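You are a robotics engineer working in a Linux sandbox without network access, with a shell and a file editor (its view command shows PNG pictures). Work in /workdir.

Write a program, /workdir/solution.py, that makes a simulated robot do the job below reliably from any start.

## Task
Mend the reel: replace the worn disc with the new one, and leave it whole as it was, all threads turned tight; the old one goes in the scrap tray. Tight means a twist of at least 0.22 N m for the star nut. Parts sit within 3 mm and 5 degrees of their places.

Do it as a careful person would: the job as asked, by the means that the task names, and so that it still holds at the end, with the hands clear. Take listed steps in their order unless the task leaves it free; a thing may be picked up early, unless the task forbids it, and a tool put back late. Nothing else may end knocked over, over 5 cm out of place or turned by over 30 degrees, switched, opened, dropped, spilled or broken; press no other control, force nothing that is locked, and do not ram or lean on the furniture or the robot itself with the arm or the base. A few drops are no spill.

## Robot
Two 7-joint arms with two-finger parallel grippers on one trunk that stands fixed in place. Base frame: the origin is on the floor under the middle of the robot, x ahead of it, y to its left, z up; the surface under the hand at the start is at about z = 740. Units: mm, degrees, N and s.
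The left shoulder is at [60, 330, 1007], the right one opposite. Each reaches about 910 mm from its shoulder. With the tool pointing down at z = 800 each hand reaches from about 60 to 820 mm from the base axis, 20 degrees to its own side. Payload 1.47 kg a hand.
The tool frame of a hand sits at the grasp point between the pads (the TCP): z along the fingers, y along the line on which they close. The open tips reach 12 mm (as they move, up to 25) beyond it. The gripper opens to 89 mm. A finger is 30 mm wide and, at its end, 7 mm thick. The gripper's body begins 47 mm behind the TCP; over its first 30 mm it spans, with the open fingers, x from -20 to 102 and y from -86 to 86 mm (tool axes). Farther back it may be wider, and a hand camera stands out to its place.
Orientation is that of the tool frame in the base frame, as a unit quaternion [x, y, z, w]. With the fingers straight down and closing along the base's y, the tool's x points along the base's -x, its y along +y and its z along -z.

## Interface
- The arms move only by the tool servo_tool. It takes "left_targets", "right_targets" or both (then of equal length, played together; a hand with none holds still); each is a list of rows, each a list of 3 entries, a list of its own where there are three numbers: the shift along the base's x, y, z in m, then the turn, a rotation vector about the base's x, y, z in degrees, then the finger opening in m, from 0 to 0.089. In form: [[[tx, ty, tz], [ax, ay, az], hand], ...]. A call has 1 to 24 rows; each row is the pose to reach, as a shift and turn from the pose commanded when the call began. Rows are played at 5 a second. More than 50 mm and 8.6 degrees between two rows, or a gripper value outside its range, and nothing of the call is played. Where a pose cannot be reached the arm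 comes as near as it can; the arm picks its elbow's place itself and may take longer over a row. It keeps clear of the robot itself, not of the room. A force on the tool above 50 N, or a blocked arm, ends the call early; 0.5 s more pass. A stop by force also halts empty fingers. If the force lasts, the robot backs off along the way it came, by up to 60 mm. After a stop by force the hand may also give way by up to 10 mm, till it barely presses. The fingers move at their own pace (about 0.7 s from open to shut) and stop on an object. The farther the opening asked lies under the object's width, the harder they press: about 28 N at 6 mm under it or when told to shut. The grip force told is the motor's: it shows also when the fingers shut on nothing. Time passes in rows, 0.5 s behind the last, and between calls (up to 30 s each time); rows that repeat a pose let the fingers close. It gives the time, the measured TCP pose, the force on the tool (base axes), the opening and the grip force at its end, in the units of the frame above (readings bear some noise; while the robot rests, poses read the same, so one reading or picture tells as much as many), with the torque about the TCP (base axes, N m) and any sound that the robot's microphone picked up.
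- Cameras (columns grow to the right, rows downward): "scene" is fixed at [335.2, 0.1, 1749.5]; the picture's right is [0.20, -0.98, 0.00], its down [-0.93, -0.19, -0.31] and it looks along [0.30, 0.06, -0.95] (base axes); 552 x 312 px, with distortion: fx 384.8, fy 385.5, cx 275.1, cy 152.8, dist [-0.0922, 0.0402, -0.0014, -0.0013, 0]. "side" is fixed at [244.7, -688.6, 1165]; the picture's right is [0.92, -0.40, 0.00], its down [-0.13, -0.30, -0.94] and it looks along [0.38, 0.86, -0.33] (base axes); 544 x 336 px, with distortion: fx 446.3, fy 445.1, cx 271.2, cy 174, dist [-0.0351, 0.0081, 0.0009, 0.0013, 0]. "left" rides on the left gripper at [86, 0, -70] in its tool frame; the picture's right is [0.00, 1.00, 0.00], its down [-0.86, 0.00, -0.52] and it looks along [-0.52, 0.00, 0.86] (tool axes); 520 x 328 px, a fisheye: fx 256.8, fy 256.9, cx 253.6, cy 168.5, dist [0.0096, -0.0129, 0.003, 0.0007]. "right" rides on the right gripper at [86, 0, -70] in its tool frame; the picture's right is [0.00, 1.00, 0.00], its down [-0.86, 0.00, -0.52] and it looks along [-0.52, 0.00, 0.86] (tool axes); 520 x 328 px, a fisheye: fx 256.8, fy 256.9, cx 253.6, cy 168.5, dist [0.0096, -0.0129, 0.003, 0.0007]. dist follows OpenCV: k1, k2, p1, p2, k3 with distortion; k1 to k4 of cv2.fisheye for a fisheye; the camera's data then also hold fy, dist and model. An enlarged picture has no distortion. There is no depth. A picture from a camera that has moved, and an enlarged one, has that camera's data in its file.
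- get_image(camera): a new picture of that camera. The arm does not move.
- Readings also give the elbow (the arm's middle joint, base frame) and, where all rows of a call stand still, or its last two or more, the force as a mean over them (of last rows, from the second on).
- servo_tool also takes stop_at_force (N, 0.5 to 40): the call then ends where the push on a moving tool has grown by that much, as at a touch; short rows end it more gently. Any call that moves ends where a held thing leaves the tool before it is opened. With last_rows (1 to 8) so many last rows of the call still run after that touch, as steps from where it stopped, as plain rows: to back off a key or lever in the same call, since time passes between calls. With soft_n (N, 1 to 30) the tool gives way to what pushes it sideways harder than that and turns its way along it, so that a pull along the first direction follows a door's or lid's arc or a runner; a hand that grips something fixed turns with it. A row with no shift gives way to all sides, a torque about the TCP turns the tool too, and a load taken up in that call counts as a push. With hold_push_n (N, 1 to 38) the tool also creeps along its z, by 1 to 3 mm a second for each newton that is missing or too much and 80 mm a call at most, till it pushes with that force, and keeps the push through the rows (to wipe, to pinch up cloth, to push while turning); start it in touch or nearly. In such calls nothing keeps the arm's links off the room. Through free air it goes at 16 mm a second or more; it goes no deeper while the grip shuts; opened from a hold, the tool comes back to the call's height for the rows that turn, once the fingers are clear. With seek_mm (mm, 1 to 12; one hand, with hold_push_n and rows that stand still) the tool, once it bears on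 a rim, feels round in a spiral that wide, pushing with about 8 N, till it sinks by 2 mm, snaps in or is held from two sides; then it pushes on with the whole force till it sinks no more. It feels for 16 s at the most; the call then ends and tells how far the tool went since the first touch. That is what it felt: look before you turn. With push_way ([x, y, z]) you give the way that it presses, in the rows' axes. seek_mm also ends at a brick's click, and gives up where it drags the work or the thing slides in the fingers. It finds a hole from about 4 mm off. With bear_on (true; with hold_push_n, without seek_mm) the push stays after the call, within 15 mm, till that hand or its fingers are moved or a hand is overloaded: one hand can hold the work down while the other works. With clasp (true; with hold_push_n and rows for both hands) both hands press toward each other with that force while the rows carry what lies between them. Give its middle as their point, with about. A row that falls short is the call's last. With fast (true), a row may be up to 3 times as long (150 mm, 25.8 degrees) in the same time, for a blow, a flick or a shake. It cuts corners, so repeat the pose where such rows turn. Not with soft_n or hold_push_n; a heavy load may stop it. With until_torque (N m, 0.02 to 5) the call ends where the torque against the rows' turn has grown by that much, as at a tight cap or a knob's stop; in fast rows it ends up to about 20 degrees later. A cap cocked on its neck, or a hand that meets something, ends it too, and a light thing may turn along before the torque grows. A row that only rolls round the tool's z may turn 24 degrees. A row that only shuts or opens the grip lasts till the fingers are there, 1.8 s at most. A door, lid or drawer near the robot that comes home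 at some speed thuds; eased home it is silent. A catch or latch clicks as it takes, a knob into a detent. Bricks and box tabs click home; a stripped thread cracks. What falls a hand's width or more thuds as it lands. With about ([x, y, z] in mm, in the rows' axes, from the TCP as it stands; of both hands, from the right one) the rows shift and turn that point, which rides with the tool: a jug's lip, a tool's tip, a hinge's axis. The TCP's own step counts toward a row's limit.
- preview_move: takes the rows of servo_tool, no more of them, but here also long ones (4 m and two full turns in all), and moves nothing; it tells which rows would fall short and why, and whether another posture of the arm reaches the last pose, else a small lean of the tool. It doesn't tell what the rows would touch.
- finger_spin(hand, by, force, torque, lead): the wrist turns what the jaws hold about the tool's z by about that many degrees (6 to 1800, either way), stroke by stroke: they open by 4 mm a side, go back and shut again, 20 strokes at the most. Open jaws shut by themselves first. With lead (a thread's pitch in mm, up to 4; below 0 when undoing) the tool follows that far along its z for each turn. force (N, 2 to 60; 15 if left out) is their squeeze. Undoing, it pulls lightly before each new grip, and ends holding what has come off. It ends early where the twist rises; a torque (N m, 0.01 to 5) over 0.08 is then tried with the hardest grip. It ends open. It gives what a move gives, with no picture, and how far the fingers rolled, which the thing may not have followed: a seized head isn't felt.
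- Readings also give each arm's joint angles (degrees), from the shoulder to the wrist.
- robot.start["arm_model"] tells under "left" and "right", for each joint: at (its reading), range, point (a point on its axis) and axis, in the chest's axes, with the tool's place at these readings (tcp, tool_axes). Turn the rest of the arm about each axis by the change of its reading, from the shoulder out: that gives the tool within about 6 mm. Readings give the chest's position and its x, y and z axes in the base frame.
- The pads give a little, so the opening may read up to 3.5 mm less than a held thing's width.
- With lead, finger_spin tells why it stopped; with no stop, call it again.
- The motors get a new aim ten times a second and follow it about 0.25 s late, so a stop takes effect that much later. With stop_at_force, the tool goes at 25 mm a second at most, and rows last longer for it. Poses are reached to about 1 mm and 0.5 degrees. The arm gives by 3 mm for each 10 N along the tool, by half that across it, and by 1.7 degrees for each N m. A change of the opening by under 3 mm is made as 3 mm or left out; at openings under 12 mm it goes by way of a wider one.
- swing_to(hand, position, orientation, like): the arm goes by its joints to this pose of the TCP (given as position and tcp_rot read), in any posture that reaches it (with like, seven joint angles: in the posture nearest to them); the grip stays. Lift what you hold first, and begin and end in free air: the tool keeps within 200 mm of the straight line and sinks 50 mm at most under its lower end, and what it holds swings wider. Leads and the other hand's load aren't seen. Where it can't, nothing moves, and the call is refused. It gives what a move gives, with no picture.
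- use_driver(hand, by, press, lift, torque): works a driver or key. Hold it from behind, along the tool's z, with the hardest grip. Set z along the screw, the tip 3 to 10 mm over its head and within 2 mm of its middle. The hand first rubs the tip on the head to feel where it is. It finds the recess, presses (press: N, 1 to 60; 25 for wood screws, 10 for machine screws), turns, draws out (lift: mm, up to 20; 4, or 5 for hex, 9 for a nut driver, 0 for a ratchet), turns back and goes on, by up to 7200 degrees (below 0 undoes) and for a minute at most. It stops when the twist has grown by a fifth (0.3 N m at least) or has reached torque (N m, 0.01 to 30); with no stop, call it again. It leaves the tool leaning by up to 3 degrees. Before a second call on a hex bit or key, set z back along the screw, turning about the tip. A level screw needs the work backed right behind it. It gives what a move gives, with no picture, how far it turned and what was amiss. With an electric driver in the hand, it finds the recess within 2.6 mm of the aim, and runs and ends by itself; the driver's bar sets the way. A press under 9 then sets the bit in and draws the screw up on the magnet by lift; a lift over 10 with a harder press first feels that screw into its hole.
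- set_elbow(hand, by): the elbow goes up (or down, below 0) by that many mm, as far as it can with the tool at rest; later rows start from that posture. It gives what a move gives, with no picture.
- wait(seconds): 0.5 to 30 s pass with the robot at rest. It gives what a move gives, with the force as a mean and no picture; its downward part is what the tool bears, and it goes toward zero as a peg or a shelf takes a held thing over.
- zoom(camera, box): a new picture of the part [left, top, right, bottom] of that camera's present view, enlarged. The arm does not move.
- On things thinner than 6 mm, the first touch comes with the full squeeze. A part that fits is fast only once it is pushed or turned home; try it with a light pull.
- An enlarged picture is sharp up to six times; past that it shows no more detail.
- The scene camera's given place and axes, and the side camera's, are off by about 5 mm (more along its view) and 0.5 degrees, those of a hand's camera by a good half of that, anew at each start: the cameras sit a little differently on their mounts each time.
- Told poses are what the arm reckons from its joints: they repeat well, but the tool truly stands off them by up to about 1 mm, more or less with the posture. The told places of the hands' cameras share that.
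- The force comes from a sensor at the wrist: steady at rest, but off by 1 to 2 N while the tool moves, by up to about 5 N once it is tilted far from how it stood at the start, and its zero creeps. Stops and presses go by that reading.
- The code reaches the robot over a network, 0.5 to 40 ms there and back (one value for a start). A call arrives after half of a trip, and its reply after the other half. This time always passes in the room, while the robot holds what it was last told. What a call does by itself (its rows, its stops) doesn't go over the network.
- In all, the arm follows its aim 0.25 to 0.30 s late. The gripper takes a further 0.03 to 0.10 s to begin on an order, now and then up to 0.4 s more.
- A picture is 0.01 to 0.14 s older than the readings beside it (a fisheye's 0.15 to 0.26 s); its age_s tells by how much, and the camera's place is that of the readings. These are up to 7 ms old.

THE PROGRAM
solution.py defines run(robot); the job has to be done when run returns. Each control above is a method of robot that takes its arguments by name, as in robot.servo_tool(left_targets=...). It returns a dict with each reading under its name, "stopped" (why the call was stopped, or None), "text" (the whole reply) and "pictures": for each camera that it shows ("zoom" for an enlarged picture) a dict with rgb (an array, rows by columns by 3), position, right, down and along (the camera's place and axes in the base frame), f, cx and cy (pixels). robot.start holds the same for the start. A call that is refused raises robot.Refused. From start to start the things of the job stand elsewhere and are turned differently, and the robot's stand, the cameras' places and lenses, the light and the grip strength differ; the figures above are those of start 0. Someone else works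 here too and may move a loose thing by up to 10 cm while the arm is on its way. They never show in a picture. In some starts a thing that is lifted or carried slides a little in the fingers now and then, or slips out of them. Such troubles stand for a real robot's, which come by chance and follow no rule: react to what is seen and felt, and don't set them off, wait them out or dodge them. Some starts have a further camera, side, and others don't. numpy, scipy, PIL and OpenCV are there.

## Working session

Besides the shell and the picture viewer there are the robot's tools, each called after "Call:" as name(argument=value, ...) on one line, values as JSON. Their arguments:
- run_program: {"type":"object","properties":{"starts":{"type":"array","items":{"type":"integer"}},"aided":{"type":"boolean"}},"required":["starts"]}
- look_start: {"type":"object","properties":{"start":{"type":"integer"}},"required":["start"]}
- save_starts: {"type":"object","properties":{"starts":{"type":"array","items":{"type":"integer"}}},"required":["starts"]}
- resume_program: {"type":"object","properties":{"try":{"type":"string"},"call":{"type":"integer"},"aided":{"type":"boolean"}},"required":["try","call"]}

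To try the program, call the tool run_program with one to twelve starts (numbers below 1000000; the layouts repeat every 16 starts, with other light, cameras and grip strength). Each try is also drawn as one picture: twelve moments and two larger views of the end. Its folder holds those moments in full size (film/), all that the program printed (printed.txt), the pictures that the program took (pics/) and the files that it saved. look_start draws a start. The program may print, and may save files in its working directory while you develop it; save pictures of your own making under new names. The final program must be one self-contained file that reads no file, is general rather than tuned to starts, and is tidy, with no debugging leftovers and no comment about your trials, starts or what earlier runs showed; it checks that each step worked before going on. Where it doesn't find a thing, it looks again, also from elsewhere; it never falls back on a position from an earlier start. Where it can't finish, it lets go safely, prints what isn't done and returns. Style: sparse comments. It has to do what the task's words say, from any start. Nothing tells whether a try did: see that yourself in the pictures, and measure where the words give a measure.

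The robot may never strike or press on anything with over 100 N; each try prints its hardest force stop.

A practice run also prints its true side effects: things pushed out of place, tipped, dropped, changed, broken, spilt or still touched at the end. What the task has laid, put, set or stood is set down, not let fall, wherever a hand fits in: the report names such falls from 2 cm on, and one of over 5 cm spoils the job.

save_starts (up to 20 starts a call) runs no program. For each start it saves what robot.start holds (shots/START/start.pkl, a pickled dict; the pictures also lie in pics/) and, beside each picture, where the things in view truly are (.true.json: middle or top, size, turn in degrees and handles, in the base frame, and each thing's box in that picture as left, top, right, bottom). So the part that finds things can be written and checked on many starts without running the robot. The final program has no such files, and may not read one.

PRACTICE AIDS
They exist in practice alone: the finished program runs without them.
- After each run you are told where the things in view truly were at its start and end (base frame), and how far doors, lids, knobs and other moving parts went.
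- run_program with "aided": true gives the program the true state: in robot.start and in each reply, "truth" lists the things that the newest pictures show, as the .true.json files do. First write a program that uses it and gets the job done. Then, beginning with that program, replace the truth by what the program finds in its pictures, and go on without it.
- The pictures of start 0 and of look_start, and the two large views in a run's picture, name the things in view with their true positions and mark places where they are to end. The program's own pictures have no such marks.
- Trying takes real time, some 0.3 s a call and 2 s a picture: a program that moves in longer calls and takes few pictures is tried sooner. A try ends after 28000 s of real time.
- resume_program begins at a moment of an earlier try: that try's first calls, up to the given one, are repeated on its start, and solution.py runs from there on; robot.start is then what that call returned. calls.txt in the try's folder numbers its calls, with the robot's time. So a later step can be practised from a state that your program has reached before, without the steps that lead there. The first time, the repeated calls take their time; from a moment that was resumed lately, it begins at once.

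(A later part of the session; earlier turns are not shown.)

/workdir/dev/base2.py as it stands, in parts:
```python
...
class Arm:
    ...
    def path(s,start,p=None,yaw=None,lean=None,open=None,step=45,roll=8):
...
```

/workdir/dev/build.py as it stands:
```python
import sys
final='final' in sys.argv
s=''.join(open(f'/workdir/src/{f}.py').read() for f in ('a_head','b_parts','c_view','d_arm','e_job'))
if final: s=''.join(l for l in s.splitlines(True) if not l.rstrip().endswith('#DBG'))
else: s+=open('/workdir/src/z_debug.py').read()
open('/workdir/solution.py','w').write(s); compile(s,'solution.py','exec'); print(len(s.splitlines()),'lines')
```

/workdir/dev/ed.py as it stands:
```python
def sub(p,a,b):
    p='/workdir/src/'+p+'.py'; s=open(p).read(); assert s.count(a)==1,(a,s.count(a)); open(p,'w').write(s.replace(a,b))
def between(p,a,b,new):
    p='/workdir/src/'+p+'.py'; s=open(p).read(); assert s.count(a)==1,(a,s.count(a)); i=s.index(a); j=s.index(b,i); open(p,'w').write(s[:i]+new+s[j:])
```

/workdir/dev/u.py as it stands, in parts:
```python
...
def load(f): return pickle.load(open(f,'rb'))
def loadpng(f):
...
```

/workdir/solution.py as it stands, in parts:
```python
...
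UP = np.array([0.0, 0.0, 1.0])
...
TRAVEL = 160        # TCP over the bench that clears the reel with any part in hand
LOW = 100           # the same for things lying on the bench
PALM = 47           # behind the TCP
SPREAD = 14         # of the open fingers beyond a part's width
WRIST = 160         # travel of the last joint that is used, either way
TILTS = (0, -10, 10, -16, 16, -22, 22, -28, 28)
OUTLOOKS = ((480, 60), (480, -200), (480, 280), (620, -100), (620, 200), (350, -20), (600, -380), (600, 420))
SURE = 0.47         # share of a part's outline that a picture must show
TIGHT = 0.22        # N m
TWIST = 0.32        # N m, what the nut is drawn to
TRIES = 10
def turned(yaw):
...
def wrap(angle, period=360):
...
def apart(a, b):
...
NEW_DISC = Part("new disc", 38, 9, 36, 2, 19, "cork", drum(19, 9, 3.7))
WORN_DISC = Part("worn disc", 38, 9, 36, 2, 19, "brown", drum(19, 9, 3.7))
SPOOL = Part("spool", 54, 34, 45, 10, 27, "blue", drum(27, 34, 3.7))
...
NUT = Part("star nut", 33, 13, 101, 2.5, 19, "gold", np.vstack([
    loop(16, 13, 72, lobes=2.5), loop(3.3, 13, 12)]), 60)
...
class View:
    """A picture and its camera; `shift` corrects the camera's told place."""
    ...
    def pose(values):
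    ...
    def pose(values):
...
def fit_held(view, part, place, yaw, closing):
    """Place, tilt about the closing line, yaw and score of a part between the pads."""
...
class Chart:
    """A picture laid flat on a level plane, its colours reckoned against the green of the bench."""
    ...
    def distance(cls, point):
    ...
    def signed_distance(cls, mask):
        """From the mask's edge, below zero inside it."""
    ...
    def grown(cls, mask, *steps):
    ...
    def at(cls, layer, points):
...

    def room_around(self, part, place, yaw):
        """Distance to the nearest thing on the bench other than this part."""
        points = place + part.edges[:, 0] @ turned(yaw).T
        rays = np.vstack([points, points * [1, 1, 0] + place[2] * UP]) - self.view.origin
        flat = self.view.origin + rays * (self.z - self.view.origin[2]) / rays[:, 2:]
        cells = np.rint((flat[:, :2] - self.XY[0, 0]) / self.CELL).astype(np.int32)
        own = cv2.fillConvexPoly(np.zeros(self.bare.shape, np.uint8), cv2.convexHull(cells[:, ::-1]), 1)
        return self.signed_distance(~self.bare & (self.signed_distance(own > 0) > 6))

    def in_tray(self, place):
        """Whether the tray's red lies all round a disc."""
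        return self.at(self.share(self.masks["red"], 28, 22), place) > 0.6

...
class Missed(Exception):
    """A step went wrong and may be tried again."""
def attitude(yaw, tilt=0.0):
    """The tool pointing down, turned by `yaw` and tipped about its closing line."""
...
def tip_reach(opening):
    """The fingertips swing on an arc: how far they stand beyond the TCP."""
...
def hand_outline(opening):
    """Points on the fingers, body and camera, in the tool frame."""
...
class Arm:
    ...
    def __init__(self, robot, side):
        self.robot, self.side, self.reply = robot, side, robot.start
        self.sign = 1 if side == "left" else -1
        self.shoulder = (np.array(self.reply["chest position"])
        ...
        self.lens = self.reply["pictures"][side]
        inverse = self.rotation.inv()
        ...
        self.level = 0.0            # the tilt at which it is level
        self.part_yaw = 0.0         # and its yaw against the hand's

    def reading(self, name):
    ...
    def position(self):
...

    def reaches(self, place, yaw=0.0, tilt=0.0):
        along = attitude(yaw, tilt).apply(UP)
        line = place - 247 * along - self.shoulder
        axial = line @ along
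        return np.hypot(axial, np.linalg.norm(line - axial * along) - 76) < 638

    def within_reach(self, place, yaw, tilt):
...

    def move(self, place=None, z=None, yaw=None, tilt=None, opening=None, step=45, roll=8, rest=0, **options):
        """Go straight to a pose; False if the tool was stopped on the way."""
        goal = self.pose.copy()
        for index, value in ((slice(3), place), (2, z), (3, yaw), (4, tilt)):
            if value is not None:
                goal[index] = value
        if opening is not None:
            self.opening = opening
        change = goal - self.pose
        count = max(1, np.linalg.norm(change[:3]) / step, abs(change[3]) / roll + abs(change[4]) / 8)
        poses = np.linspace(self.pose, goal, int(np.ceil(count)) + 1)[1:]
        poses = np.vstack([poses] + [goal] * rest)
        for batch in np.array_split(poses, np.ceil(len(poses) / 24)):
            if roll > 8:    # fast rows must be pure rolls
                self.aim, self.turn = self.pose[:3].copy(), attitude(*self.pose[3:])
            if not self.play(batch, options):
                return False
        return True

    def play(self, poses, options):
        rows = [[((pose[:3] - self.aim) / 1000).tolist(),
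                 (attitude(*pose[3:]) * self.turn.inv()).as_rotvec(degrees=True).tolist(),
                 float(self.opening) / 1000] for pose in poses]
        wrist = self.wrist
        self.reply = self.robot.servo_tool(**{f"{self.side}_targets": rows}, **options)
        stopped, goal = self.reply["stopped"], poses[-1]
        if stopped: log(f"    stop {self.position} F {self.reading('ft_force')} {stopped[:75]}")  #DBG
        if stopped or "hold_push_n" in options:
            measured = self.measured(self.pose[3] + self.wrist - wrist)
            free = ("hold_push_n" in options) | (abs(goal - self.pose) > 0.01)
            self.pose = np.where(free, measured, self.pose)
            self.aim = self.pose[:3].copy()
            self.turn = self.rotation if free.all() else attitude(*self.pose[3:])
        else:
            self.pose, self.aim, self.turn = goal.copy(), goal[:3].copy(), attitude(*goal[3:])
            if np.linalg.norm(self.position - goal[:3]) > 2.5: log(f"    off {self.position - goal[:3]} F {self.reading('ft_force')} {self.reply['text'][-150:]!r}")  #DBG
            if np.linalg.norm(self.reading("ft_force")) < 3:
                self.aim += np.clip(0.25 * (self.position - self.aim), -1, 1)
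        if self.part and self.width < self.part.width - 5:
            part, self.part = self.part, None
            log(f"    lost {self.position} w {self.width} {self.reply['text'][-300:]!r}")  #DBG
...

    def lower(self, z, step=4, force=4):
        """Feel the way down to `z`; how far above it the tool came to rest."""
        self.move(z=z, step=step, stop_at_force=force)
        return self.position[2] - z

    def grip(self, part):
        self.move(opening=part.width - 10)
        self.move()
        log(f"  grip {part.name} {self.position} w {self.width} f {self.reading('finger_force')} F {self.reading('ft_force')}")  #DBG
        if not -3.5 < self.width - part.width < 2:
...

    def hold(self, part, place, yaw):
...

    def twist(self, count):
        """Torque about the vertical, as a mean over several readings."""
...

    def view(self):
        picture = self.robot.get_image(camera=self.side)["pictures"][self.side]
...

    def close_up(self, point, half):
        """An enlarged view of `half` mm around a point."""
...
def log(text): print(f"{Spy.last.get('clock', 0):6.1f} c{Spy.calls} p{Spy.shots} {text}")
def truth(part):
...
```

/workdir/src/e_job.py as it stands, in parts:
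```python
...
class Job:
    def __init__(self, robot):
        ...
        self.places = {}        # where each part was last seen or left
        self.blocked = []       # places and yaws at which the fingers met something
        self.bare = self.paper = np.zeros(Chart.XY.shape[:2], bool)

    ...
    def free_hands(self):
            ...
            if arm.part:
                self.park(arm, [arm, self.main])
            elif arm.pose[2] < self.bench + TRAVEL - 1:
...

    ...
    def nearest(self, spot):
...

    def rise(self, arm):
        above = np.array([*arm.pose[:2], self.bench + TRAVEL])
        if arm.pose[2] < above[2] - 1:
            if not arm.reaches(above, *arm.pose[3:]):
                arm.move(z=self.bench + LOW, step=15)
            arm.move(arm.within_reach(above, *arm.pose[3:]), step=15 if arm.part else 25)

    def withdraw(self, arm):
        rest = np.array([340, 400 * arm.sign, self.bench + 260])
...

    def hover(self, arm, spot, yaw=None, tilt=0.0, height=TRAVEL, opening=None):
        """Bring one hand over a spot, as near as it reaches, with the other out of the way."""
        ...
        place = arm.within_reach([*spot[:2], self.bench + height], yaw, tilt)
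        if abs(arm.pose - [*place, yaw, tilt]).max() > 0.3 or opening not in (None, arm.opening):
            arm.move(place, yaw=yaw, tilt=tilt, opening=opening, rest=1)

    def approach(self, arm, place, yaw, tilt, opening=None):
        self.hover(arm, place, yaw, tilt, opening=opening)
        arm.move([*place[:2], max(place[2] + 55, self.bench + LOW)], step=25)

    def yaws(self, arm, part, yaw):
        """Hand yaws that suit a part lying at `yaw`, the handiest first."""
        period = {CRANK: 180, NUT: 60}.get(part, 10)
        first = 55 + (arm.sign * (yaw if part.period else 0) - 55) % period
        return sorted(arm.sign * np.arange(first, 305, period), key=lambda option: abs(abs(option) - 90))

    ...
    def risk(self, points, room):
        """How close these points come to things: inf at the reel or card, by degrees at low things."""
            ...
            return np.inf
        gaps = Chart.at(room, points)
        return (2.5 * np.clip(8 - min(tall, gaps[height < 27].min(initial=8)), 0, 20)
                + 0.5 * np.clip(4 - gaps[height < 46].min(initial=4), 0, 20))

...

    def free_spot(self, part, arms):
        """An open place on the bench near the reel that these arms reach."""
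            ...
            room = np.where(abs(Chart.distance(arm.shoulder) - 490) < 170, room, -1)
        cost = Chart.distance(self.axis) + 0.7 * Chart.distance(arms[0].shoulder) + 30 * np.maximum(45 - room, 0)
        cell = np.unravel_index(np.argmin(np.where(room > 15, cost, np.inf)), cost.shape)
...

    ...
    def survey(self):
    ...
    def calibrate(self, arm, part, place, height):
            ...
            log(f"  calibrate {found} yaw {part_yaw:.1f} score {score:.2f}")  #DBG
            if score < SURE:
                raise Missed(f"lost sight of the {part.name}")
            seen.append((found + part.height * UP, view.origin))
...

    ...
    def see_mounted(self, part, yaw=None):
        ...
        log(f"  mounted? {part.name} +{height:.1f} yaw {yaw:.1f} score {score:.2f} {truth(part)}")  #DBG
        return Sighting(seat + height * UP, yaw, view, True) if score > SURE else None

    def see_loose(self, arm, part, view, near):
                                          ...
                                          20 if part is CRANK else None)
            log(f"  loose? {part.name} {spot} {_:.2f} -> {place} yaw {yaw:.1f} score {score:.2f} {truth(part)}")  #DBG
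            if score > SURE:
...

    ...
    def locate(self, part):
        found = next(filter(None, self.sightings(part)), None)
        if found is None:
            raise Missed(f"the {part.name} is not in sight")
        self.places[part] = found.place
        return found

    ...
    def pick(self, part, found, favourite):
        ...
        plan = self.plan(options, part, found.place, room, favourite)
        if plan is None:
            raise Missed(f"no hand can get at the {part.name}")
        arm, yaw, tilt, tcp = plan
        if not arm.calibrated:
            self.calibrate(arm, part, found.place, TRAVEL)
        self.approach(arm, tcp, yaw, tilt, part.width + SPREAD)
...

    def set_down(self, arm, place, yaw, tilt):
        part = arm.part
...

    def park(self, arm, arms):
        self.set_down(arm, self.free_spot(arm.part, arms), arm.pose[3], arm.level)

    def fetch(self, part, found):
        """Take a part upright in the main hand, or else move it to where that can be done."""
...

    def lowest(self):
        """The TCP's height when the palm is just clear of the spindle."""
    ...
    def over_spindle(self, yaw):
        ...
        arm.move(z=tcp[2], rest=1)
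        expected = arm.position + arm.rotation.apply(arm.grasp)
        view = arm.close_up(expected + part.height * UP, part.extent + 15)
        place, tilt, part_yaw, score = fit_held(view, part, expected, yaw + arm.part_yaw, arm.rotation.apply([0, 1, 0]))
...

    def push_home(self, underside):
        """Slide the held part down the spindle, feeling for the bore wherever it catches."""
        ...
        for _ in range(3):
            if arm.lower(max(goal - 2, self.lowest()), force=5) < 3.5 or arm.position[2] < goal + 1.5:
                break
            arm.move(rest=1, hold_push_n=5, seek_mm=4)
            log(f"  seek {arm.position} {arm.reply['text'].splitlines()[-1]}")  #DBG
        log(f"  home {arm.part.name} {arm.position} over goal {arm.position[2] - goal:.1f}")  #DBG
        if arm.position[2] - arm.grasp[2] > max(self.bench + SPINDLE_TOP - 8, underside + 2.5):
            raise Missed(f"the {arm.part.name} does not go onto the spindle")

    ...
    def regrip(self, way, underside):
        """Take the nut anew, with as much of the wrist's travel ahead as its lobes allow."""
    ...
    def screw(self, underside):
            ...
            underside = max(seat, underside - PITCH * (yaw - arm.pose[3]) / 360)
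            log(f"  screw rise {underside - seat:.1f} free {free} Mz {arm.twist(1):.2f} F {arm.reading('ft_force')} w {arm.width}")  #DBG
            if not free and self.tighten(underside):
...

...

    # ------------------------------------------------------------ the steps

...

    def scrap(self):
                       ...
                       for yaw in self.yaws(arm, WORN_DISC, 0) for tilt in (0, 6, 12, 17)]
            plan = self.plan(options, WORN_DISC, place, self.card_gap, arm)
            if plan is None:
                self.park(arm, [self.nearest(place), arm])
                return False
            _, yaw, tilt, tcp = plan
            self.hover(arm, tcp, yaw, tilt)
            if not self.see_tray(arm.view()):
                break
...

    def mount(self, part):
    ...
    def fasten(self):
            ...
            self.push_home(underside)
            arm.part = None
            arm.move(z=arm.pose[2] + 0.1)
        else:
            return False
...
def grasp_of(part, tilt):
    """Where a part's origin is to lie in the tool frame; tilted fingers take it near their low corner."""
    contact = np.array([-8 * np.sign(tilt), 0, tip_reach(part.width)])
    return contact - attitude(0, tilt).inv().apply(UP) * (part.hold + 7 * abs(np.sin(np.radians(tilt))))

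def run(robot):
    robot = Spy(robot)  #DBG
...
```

```bash
cd /workdir; python3 - <<'E'
import sys; sys.path.insert(0,'dev')
from ed import *
sub('a_head','LOW = 100           # the same for things lying on the bench\n','RUN_IN = 65         # the last stretch to a place on the bench, along the fingers\n')
sub('a_head','TILTS = (0, -10, 10, -16, 16, -22, 22, -28, 28)','TILTS = (0, -8, 8, -13, 13, -18, 18, -23, 23, -28, 28)')
sub('a_head','TWIST = 0.32 ','TWIST = 0.36 ')
sub('a_head','SURE = 0.47 ','SURE = 0.45 ')
# --- arm
between('d_arm','    def move(self','    def lower(','''    def move(self, place=None, z=None, yaw=None, tilt=None, opening=None, step=45, roll=8, rest=0, **options):
        """Go straight to a pose; False if a stop that was asked for came on the way."""
        goal = self.pose.copy()
        for index, value in ((slice(3), place), (2, z), (3, yaw), (4, tilt)):
            if value is not None:
                goal[index] = value
        if opening is not None:
            self.opening = opening
        for _ in range(2):
            change = goal - self.pose
            count = max(1, np.linalg.norm(change[:3]) / step, abs(change[3]) / roll + abs(change[4]) / 8)
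            poses = np.vstack([np.linspace(self.pose, goal, int(np.ceil(count)) + 1)[1:]] + [goal] * rest)
            for batch in np.array_split(poses, np.ceil(len(poses) / 24)):
                if place is None and z is None:     # rows of pure roll or grip carry no correction
                    self.aim, self.turn = self.pose[:3].copy(), attitude(*self.pose[3:])
                if not self.play(batch, options):
                    break
            else:
                return True
            if self.reply["stopped"]:
                return False
            self.raise_elbow()
        raise Missed(f"the {self.side} arm does not reach")

    def play(self, poses, options):
        """One call of the servo; False if it was stopped or fell short."""
        rows = [[((pose[:3] - self.aim) / 1000).tolist(),
                 (attitude(*pose[3:]) * self.turn.inv()).as_rotvec(degrees=True).tolist(),
                 float(self.opening) / 1000] for pose in poses]
        wrist = self.wrist
        self.reply = self.robot.servo_tool(**{f"{self.side}_targets": rows}, **options)
        stopped, goal = self.reply["stopped"], poses[-1]
        measured = self.measured(self.pose[3] + self.wrist - wrist)
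        short = not stopped and "hold_push_n" not in options and abs(measured - goal).max() > 6
        if stopped and "as much as" not in stopped: log(f"    stop {self.position} F {self.reading('ft_force')} {stopped.split(':', 1)[-1][:60]}")  #DBG
        if short or "out of reach" in self.reply["text"]: log(f"    short {measured - goal} {self.reading('joint angles')} {[l[-90:] for l in self.reply['text'].splitlines() if 'reach' in l]}")  #DBG
        if short or "hold_push_n" in options:
            self.pose, self.aim, self.turn = measured, self.position, self.rotation
        else:
            self.pose = np.where(abs(goal - self.pose) > 0.01, measured, goal) if stopped else goal.copy()
            self.aim, self.turn = self.pose[:3].copy(), attitude(*self.pose[3:])
            if not stopped and np.linalg.norm(self.reading("ft_force")) < 3:
                self.aim += 0.25 * (self.position - self.aim)
                self.turn = Rotation.from_rotvec(0.25 * (self.rotation * self.turn.inv()).as_rotvec()) * self.turn
        if self.part and self.width < self.part.width - 5:
            part, self.part = self.part, None
            log(f"    LOST {part.name} {self.position} w {self.width}")  #DBG
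            raise Missed(f"the {part.name} slipped out of the fingers")
        if stopped and not options:
            raise Missed(f"the {self.side} arm was {stopped}")
        return not (stopped or short)

    def raise_elbow(self):
        """A low elbow uses up the first joint's range."""
        log(f"    elbow {self.reading('elbow')} {self.reading('joint angles')} {self.position}")  #DBG
        self.reply = self.robot.set_elbow(hand=self.side, by=120)
        log(f"       -> {self.reading('elbow')} {self.reading('joint angles')} {self.position}")  #DBG
        self.pose, self.aim, self.turn = self.measured(self.pose[3]), self.position, self.rotation

''')
sub('d_arm','''        self.move(opening=part.width - 10)
        self.move()
''','''        self.move(opening=part.width - 10)
''')
sub('d_arm','''        log(f"  grip {part''','''        if part is not NUT or abs(self.width - 33) > 1: log(f"  grip {part''')
between('d_arm','    def twist(','    def view(','')
sub('d_arm','''        self.part_yaw = 0.0         # and its yaw against the hand's
''','''        self.part_yaw = 0.0         # its yaw against the hand's
        self.first_sight = None     # and how the camera saw it when it was gripped
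''')
sub('d_arm','''    def view(self):''','''    def sight_held(self):
        """The held part's offset (tool x and z), tilt and yaw as they appear, and how sure that is."""
        expected = self.position + self.rotation.apply(self.grasp)
        view = self.close_up(expected + self.part.height * UP, self.part.extent + 15)
        yaw = self.pose[3] + self.part_yaw
        place, tilt, seen_yaw, score = fit_held(view, self.part, expected, yaw, self.rotation.apply([0, 1, 0]))
        x, _, z = self.rotation.inv().apply(place - expected)
        log(f"  held {self.part.name} {expected} x {x:.1f} z {z:.1f} tilt {tilt:.1f} yaw {seen_yaw - yaw:.1f} score {score:.2f} {truth(self.part)}")  #DBG
        return np.array([x, z, tilt, seen_yaw - yaw]), score

    def view(self):''')
sub('d_arm','''    def reaches(self, place, yaw=0.0, tilt=0.0):
        along = attitude(yaw, tilt).apply(UP)
        line = place - 247 * along - self.shoulder''','''    def reaches(self, place, yaw=0.0, tilt=0.0):
        along = attitude(yaw, tilt).apply(UP)
        line = place - 247 * along - self.shoulder''')
sub('d_arm','- 76) < 638','- 76) < 641')
# --- chart
between('c_view','    def room_around','    def in_tray','''    def behind(self, points):
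        """Where on the chart these points appear."""
        rays = points - self.view.origin
        return self.view.origin + rays * (self.z - self.view.origin[2]) / rays[:, 2:]

    def room_around(self, part, place, yaw):
        """A function giving how far points appear from all things on the bench but this part."""
        points = place + part.edges[:, 0] @ turned(yaw).T
        flat = self.behind(np.vstack([points, points * [1, 1, 0] + place[2] * UP]))
        cells = np.rint((flat[:, :2] - self.XY[0, 0]) / self.CELL).astype(np.int32)
        own = cv2.fillConvexPoly(np.zeros(self.bare.shape, np.uint8), cv2.convexHull(cells[:, ::-1]), 1)
        room = self.signed_distance(self.grown(~self.bare & (own == 0), -3, 5))
        return lambda points: self.at(room, self.behind(points))

''')
# --- job
sub('e_job','        self.blocked = []       # places and yaws at which the fingers met something\n','        self.tried = []         # places and yaws of moves to the bench that came to nothing\n')
between('e_job','    def rise(self','    def withdraw','''    def rise(self, arm):
        if arm.pose[2] < self.bench + TRAVEL - 1:
            if abs(arm.pose[4]) > 2 and arm.pose[2] < self.bench + RUN_IN:
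                arm.move(arm.pose[:3] - RUN_IN * arm.rotation.apply(UP), step=15)
            above = [*arm.pose[:2], self.bench + TRAVEL]
            arm.move(arm.within_reach(above, *arm.pose[3:]), step=15 if arm.part else 25)

''')
between('e_job','''        if abs(arm.pose - [*place, yaw, tilt]).max()''','    def yaws','''        if abs(arm.pose - [*place, yaw, tilt]).max() > 0.3 or opening not in (None, arm.opening):
            arm.move(place, yaw=yaw, tilt=tilt, opening=opening, rest=1)
            if abs(arm.reading("joint angles")[0]) > 145:
                arm.raise_elbow()
                arm.move(place, yaw=yaw, tilt=tilt)

    def approach(self, arm, tcp, yaw, tilt, opening=None):
        start = tcp - RUN_IN * attitude(yaw, tilt).apply(UP)
        self.hover(arm, start, yaw, tilt, opening=opening)
        arm.move(start, step=25)

''')
between('d_arm','    def lower(','    def grip(','''    def lower(self, z, step=4, force=4):
        """Feel the way along the fingers down to `z`; how far above it the tool came to rest."""
        along = attitude(self.pose[3], self.pose[4] * (abs(self.pose[4]) > 2)).apply(UP)
        self.move(self.pose[:3] + along * (z - self.pose[2]) / along[2], step=step, stop_at_force=force)
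        return self.position[2] - z

''')
between('e_job','        gaps = Chart.at(room, points)\n','    def free_spot','''        gaps, height = room(points[height < 44]), height[height < 44]
        return (2.5 * np.clip(8 - gaps[height < 27].min(initial=tall), 0, 20)
                + np.clip(6 - gaps.min(initial=tall), 0, 12))

    def plan(self, options, part, place, room, favourite):
        """Of these (arm, yaw, tilt, grasp), the safest and plainest, as arm, yaw, tilt and TCP."""
        outline = np.vstack([hand_outline(part.width), hand_outline(part.width + SPREAD)])
        best, least = None, np.inf
        for arm, yaw, tilt, grasp in options:
            rotation = attitude(yaw, tilt)
            tcp = place - rotation.apply(grasp)
            cost = abs(tilt) + abs(abs(yaw) - 90) / 30 + 15 * (arm is not favourite or tilt != 0)
            cost += sum(max(0, 40 - 2 * abs(wrap(yaw - tried, 180)))
                        for spot, tried in self.tried if apart(spot, place) < 10)
            if cost < least and all(arm.reaches(tcp - back * rotation.apply(UP), yaw, tilt) for back in (0, RUN_IN)):
                cost += self.risk(tcp + rotation.apply(outline), room)
                if cost < least:
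                    best, least = (arm, yaw, tilt, tcp), cost
        if best and least > 0: log(f"  plan cost {least:.1f} {best[0].side} yaw {best[1]:.0f} tilt {best[2]}")  #DBG
        return best

''')
sub('e_job','''        if not arm.calibrated:
''','''        self.tried.append((found.place, yaw))
        if not arm.calibrated:
''')
between('e_job','''        if score < SURE:
            raise Missed(f"the {part.name} has been moved")''','    def set_down','''        if score < SURE or apart(place, found.place) > 6:
            raise Missed(f"the {part.name} has been moved")
        if tilt == 0:
            arm.move([*place[:2], arm.pose[2] - 10], yaw=yaw + part_yaw - found.yaw, rest=1)
        else:
            place = found.place
        if arm.lower(tcp[2]) > 2.5:
            raise Missed(f"the fingers met something beside the {part.name}")
        arm.grip(part)
        self.tried.pop()
        arm.hold(part, place, part_yaw)
        if arm is self.main and tilt == 0:
            arm.first_sight = arm.sight_held()[0]
        self.rise(arm)
        return arm

''')
between('e_job','    def park(','    def fetch','''    def park(self, arm):
        """Set down what a hand holds; the discs where either arm reaches them."""
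        arms = self.arms if arm.part in (NEW_DISC, WORN_DISC) or arm is not self.main else [arm]
        self.set_down(arm, self.free_spot(arm.part, arms), arm.pose[3], arm.level)

''')
s=open('src/e_job.py').read().replace('self.park(arm, [arm, self.main])','self.park(arm)').replace('self.park(arm, [self.nearest(place), arm])','self.park(arm)'); open('src/e_job.py','w').write(s)
sub('e_job','0.7 * Chart.distance(arms[0].shoulder) +','0.7 * np.max([Chart.distance(arm.shoulder) for arm in arms], axis=0)\n                +')
sub('e_job','cost = Chart.distance(self.axis) + 0.7','cost = (Chart.distance(self.axis) + 0.7')
sub('e_job','30 * np.maximum(45 - room, 0)','30 * np.maximum(45 - room, 0))')
between('e_job','        expected = arm.position + arm.rotation.apply(arm.grasp)\n','    def push_home','''        sight, score = arm.sight_held()
        x, z, tilt, _ = sight - arm.first_sight
        if score < SURE - 0.1 or abs(tilt) > 8 or abs(x + z) > 4 or abs(z) > 8:
            raise Missed(f"the {part.name} has shifted in the fingers")

''')
sub('e_job','''if arm.lower(max(goal - 2, self.lowest()), force=5) < 3.5 or arm.position[2] < goal + 1.5:
                break
            arm.move(rest=1, hold_push_n=5, seek_mm=4)
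            log(f"  seek {arm.position} {arm.reply['text'].splitlines()[-1]}")  #DBG
''','''arm.lower(max(goal - 2, self.lowest()), force=5)
            if arm.position[2] < goal + 3.2:
                break
            before = arm.position  #DBG
            arm.move(rest=1, hold_push_n=5, seek_mm=4)
            log(f"  seek {before} -> {arm.position}")  #DBG
''')
sub('e_job','underside + 2.5):','underside + 3.2):')
sub('e_job','''view, True) if score > SURE else None''','''view, True) if score > SURE - 0.09 else None''')
between('e_job','            log(f"  screw rise','    # ------------------------------------------------------------ the steps','''            if not free: log(f"  screw rise {underside - seat:.1f} F {arm.reading('ft_force')} w {arm.width}")  #DBG
            if not free and self.tighten(underside):
                return
        raise Missed("the star nut does not draw tight")

    def tighten(self, underside):
        """Turn in small steps, reading the torque that each one takes; False if it does not build up."""
        arm = self.main
        if arm.wrist + WRIST < 70:
            self.regrip(-1, underside)
        twists, width = [0.0, 0.0], arm.width
        for count in range(16):
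            arm.move(yaw=arm.pose[3] - 4)
            twists.append(arm.reading("moment")[2])
            twist, yielding = np.mean(twists[-3:]), arm.width > width + 1
            if twist > (TIGHT + 0.05 if yielding else TWIST):
                log(f"  tight {(np.array(twists) * 100).astype(int)} w {width} {arm.width}")  #DBG
                return True
            if yielding or count > 5 and twist < 0.08:
                break
        log(f"  not tight {(np.array(twists) * 100).astype(int)} w {width} {arm.width}")  #DBG
        return False

''')
sub('e_job','self.plan(options, WORN_DISC, place, self.card_gap, arm)','self.plan(options, WORN_DISC, place, lambda points: np.full(len(points), np.inf), arm)')
sub('e_job','''            if plan is None:
                self.park(arm)''','''            if plan is None or arm is not self.nearest(place) and any(apart(spot, place) < 10 for spot, _ in self.tried):
                self.park(arm)''')
sub('e_job','''            self.hover(arm, tcp, yaw, tilt)
            if not self.see_tray''','''            self.tried.append((place, yaw))
            self.hover(arm, tcp - RUN_IN * attitude(yaw, tilt).apply(UP), yaw, tilt)
            if not self.see_tray''')
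between('e_job','    contact = np.array([-8','def run(','''    slope = abs(np.sin(np.radians(tilt)))
    from_corner = min(15, 3.5 / max(slope, 0.01))
    contact = np.array([(from_corner - 15) * np.sign(tilt), 0, tip_reach(part.width)])
    return contact - attitude(0, tilt).inv().apply(UP) * (part.hold + from_corner * slope - 0.5 * (tilt != 0))


''')
sub('e_job','''            arm.part = None
            arm.move(z=arm.pose[2] + 0.1)
''','''            arm.part = None
''')
sub('e_job','''        if found is None:
            raise Missed(f"the {part.name} is not in sight")''','''        if found is None:
            raise SystemExit("lost")  #DBG
            raise Missed(f"the {part.name} is not in sight")''')
sub('e_job','''            log(f"  loose? {part''','''            if score > SURE or _ > 0.7: log(f"  loose? {part''')
sub('e_job','''        self.places[part] = found.place
        return found''','''        self.places[part] = found.place
        return found''')
sub('e_job','''            raise SystemExit("lost")  #DBG
''','''            self.robot.get_image(camera="scene"); log(f"GIVE UP {part.name} {truth(part)}"); raise RuntimeError("lost")  #DBG
''')
E
python3 dev/build.py; cat > dev/t7.py <<'E'
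from t2 import *
exec(open('solution.py').read())
class Fake:
    Refused=ValueError
    def __init__(s,i): s.start=load(f'shots/{i}/start.pkl')
job=Job(Fake(11)); job.measure_reel=lambda spot: True; job.survey(); job.axis=np.array([690,150]); job.places[SPOOL]=np.array([500,300]); job.bench=738.8
for f in ('282_right','293_right','277_left'):
    p=loadpng(f'runs/011_start11/pics/{f}.png'); 
    R=Rotation.from_matrix(np.linalg.solve(np.array([job.arms[1].mount[k] for k in ('right','down','along')]),np.array([p[k] for k in ('right','down','along')])).T)
    v=View(p,R.apply([-.5,-1.3,4.3] if 'right' in f else [2,1.8,2.5])); place=np.array([769.8,-58.1,738.8]); ch=Chart(v,738.8)
    room=ch.room_around(NEW_DISC,place,0); job.tried=[]
    for k in range(4):
        t=time.time(); pl=job.plan([(a,y,tl,grasp_of(NEW_DISC,tl)) for tl in TILTS for a in job.arms for y in job.yaws(a,NEW_DISC,0) ],NEW_DISC,place,room,job.main); job.tried.append((place,pl[1]))
    print(time.time()-t,v.origin)
E
python3 dev/t7.py
```

```text
1137 lines
   0.0 c0 p0   plan cost 33.7 right yaw -110 tilt 18
   0.0 c0 p0   plan cost 48.3 right yaw -130 tilt 13
   0.0 c0 p0   plan cost 62.3 right yaw -100 tilt 23
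   0.0 c0 p0   plan cost 74.0 right yaw -120 tilt 13
0.035521745681762695 [708.6   4.1 963.4]
   0.0 c0 p0   plan cost 43.3 right yaw -100 tilt 23
   0.0 c0 p0   plan cost 48.0 right yaw -120 tilt 13
   0.0 c0 p0   plan cost 76.3 right yaw -170 tilt 13
   0.0 c0 p0   plan cost 76.7 right yaw -140 tilt 13
0.03494596481323242 [710.3   5.2 963.6]
   0.0 c0 p0   plan cost 69.0 right yaw -120 tilt 13
   0.0 c0 p0   plan cost 71.3 right yaw -100 tilt 23
   0.0 c0 p0   plan cost 78.7 right yaw -170 tilt 13
   0.0 c0 p0   plan cost 81.7 right yaw -140 tilt 13
0.03600335121154785 [635.1 -95.6 967. ]
```

```bash
cd /workdir && python3 dev/build.py && wc -l solution.py && cat src/a_head.py src/d_arm.py
```

```text
1137 lines
1137 solution.py
"""Mend the fishing reel: strip its spindle, scrap the worn disc, rebuild it with the new one.

Millimetres, degrees and newtons in the base frame. A part's frame has its origin in the
middle of its underside and z along its bore.
"""
import itertools
from dataclasses import dataclass
from functools import partial

import cv2
import numpy as np
from scipy.spatial.transform import Rotation

UP = np.array([0.0, 0.0, 1.0])
BENCH = 740.0       # roughly; it is measured by touch
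TRAVEL = 160        # TCP over the bench that clears the reel with any part in hand
RUN_IN = 65         # the last stretch to a place on the bench, along the fingers
PALM = 47           # behind the TCP
SPREAD = 14         # of the open fingers beyond a part's width
WRIST = 160         # travel of the last joint that is used, either way
TILTS = (0, -8, 8, -13, 13, -18, 18, -23, 23, -28, 28)
OUTLOOKS = ((480, 60), (480, -200), (480, 280), (620, -100), (620, 200), (350, -20), (600, -380), (600, 420))
SURE = 0.45         # share of a part's outline that a picture must show
TIGHT = 0.22        # N m
TWIST = 0.36        # N m, what the nut is drawn to
TRIES = 10


def turned(yaw):
    return Rotation.from_euler("z", yaw, degrees=True).as_matrix()


def heading(vector):
    return float(np.degrees(np.arctan2(vector[1], vector[0])))


def wrap(angle, period=360):
    return (angle + period / 2) % period - period / 2


def apart(a, b):
    return float(np.hypot(a[0] - b[0], a[1] - b[1]))


# ---------------------------------------------------------------- the arms

class Missed(Exception):
    """A step went wrong and may be tried again."""


def attitude(yaw, tilt=0.0):
    """The tool pointing down, turned by `yaw` and tipped about its closing line."""
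    return Rotation.from_euler("ZY", [yaw, tilt + 180], degrees=True)


def tip_reach(opening):
    """The fingertips swing on an arc: how far they stand beyond the TCP."""
    return np.sqrt(55 ** 2 - (opening / 2 - 9) ** 2) - 30


def hand_outline(opening):
    """Points on the fingers, body and camera, in the tool frame."""
    points = [(x, side * (opening / 2 + thick), tip_reach(opening) - up)
              for x in (-15, 0, 15) for side in (-1, 1)
              for up, thick in ((0, 0), (0, 7), (20, 13), (35, 24), (50, 36))]
    points += [(x, y, -PALM) for x in (-20, 20) for y in np.linspace(-1, 1, 9) * (opening / 2 + 42)]
    points += [(x, y, z) for x in (45, 65, 85, 102) for y in (-25, 0, 25) for z in (-PALM, -90)]
    points += [(55 * np.cos(a), 55 * np.sin(a), z) for a in np.arange(8) * np.pi / 4 for z in (-100, -200)]
    return np.array(points)


class Arm:
    """One arm. Its pose is x, y, z, yaw, tilt; `aim` and `turn` follow what the motors were told."""

    def __init__(self, robot, side):
        self.robot, self.side, self.reply = robot, side, robot.start
        self.sign = 1 if side == "left" else -1
        self.shoulder = (np.array(self.reply["chest position"])
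                         + np.array(self.reply["arm_model"][side]["point"][0]) @ np.array(self.reply["chest axes"]))
        self.lens = self.reply["pictures"][side]
        inverse = self.rotation.inv()
        self.mount = {key: inverse.apply(self.lens[key]) for key in ("right", "down", "along")}
        self.mount_place = inverse.apply(self.lens["position"] - self.position)
        self.lens_error, self.calibrated = np.zeros(3), False
        self.pose = self.measured(self.wrist + 160 * self.sign)
        self.aim, self.turn = self.position, self.rotation
        self.opening = min(self.width, 89.0)
        self.part = None            # what it holds,
        self.grasp = np.zeros(3)    # where its origin lies in the tool frame,
        self.level = 0.0            # the tilt at which it is level
        self.part_yaw = 0.0         # its yaw against the hand's
        self.first_sight = None     # and how the camera saw it when it was gripped

    def reading(self, name):
        return np.array(self.reply[f"{self.side}_{name}"], float)

    @property
    def position(self):
        return self.reading("position")

    @property
    def rotation(self):
        return Rotation.from_quat(self.reading("tcp_rot"))

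    @property
    def width(self):
        return float(self.reading("width"))

    @property
    def wrist(self):
        """The last joint's angle, growing with yaw."""
        return self.sign * self.reading("joint angles")[6]

    def measured(self, near_yaw):
        _, closing, along = self.rotation.as_matrix().T
        yaw = near_yaw + wrap(heading(closing) - 90 - near_yaw)
        return np.array([*self.position, yaw, -np.degrees(np.arcsin(along @ turned(yaw)[:, 0]))])

    def reaches(self, place, yaw=0.0, tilt=0.0):
        along = attitude(yaw, tilt).apply(UP)
        line = place - 247 * along - self.shoulder
        axial = line @ along
        return np.hypot(axial, np.linalg.norm(line - axial * along) - 76) < 641

    def within_reach(self, place, yaw, tilt):
        place = np.array(place, float)
        while not self.reaches(place, yaw, tilt):
            place[:2] += 0.005 * (self.shoulder - place)[:2]
        return place

    def move(self, place=None, z=None, yaw=None, tilt=None, opening=None, step=45, roll=8, rest=0, **options):
        """Go straight to a pose; False if a stop that was asked for came on the way."""
        goal = self.pose.copy()
        for index, value in ((slice(3), place), (2, z), (3, yaw), (4, tilt)):
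            if value is not None:
                goal[index] = value
        if opening is not None:
            self.opening = opening
        for _ in range(2):
            change = goal - self.pose
            count = max(1, np.linalg.norm(change[:3]) / step, abs(change[3]) / roll + abs(change[4]) / 8)
            poses = np.vstack([np.linspace(self.pose, goal, int(np.ceil(count)) + 1)[1:]] + [goal] * rest)
            for batch in np.array_split(poses, np.ceil(len(poses) / 24)):
                if place is None and z is None:     # rows of pure roll or grip carry no correction
                    self.aim, self.turn = self.pose[:3].copy(), attitude(*self.pose[3:])
                if not self.play(batch, options):
                    break
            else:
                return True
            if self.reply["stopped"]:
                return False
            self.raise_elbow()
        raise Missed(f"the {self.side} arm does not reach")

    def play(self, poses, options):
        """One call of the servo; False if it was stopped or fell short."""
        rows = [[((pose[:3] - self.aim) / 1000).tolist(),
                 (attitude(*pose[3:]) * self.turn.inv()).as_rotvec(degrees=True).tolist(),
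                 float(self.opening) / 1000] for pose in poses]
        wrist = self.wrist
        self.reply = self.robot.servo_tool(**{f"{self.side}_targets": rows}, **options)
        stopped, goal = self.reply["stopped"], poses[-1]
        measured = self.measured(self.pose[3] + self.wrist - wrist)
        short = not stopped and "hold_push_n" not in options and abs(measured - goal).max() > 6
        if stopped and "as much as" not in stopped: log(f"    stop {self.position} F {self.reading('ft_force')} {stopped.split(':', 1)[-1][:60]}")  #DBG
        if short or "out of reach" in self.reply["text"]: log(f"    short {measured - goal} {self.reading('joint angles')} {[l[-90:] for l in self.reply['text'].splitlines() if 'reach' in l]}")  #DBG
        if short or "hold_push_n" in options:
            self.pose, self.aim, self.turn = measured, self.position, self.rotation
        else:
            self.pose = np.where(abs(goal - self.pose) > 0.01, measured, goal) if stopped else goal.copy()
            self.aim, self.turn = self.pose[:3].copy(), attitude(*self.pose[3:])
            if not stopped and np.linalg.norm(self.reading("ft_force")) < 3:
                self.aim += 0.25 * (self.position - self.aim)
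                self.turn = Rotation.from_rotvec(0.25 * (self.rotation * self.turn.inv()).as_rotvec()) * self.turn
        if self.part and self.width < self.part.width - 5:
            part, self.part = self.part, None
            log(f"    LOST {part.name} {self.position} w {self.width}")  #DBG
            raise Missed(f"the {part.name} slipped out of the fingers")
        if stopped and not options:
            raise Missed(f"the {self.side} arm was {stopped}")
        return not (stopped or short)

    def raise_elbow(self):
        """A low elbow uses up the first joint's range."""
        log(f"    elbow {self.reading('elbow')} {self.reading('joint angles')} {self.position}")  #DBG
        self.reply = self.robot.set_elbow(hand=self.side, by=120)
        log(f"       -> {self.reading('elbow')} {self.reading('joint angles')} {self.position}")  #DBG
        self.pose, self.aim, self.turn = self.measured(self.pose[3]), self.position, self.rotation

    def lower(self, z, step=4, force=4):
        """Feel the way along the fingers down to `z`; how far above it the tool came to rest."""
        along = attitude(self.pose[3], self.pose[4] * (abs(self.pose[4]) > 2)).apply(UP)
        self.move(self.pose[:3] + along * (z - self.pose[2]) / along[2], step=step, stop_at_force=force)
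        return self.position[2] - z

    def grip(self, part):
        self.move(opening=part.width - 10)
        if part is not NUT or abs(self.width - 33) > 1: log(f"  grip {part.name} {self.position} w {self.width} f {self.reading('finger_force')} F {self.reading('ft_force')}")  #DBG
        if not -3.5 < self.width - part.width < 2:
            self.move(opening=part.width + SPREAD)
            raise Missed(f"the fingers did not close on the {part.name}")

    def hold(self, part, place, yaw):
        self.part, self.level, self.part_yaw = part, self.pose[4], yaw - self.pose[3]
        self.grasp = attitude(*self.pose[3:]).inv().apply(place - self.pose[:3]) * [1, 0, 1]

    def release(self, part):
        self.part = None
        self.move(opening=part.width + SPREAD)

    def sight_held(self):
        """The held part's offset (tool x and z), tilt and yaw as they appear, and how sure that is."""
        expected = self.position + self.rotation.apply(self.grasp)
        view = self.close_up(expected + self.part.height * UP, self.part.extent + 15)
        yaw = self.pose[3] + self.part_yaw
        place, tilt, seen_yaw, score = fit_held(view, self.part, expected, yaw, self.rotation.apply([0, 1, 0]))
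        x, _, z = self.rotation.inv().apply(place - expected)
        log(f"  held {self.part.name} {expected} x {x:.1f} z {z:.1f} tilt {tilt:.1f} yaw {seen_yaw - yaw:.1f} score {score:.2f} {truth(self.part)}")  #DBG
        return np.array([x, z, tilt, seen_yaw - yaw]), score

    def view(self):
        picture = self.robot.get_image(camera=self.side)["pictures"][self.side]
        return View(picture, self.rotation.apply(self.lens_error))

    def close_up(self, point, half):
        """An enlarged view of `half` mm around a point."""
        camera = {key: self.rotation.apply(axis) for key, axis in self.mount.items()}
        view = View({**self.lens, **camera, "position": self.position + self.rotation.apply(self.mount_place)})
        size = np.array(self.lens["rgb"].shape[1::-1])
        middle = np.clip(view.project(point), 10, size - 10)
        half = max(20, half * view.scale(point))
        box = [int(v) for v in (*np.maximum(middle - half, 0), *np.minimum(middle + half, size))]
        picture = self.robot.zoom(camera=self.side, box=box)["pictures"]["zoom"]
        return View(picture, self.rotation.apply(self.lens_error))
```

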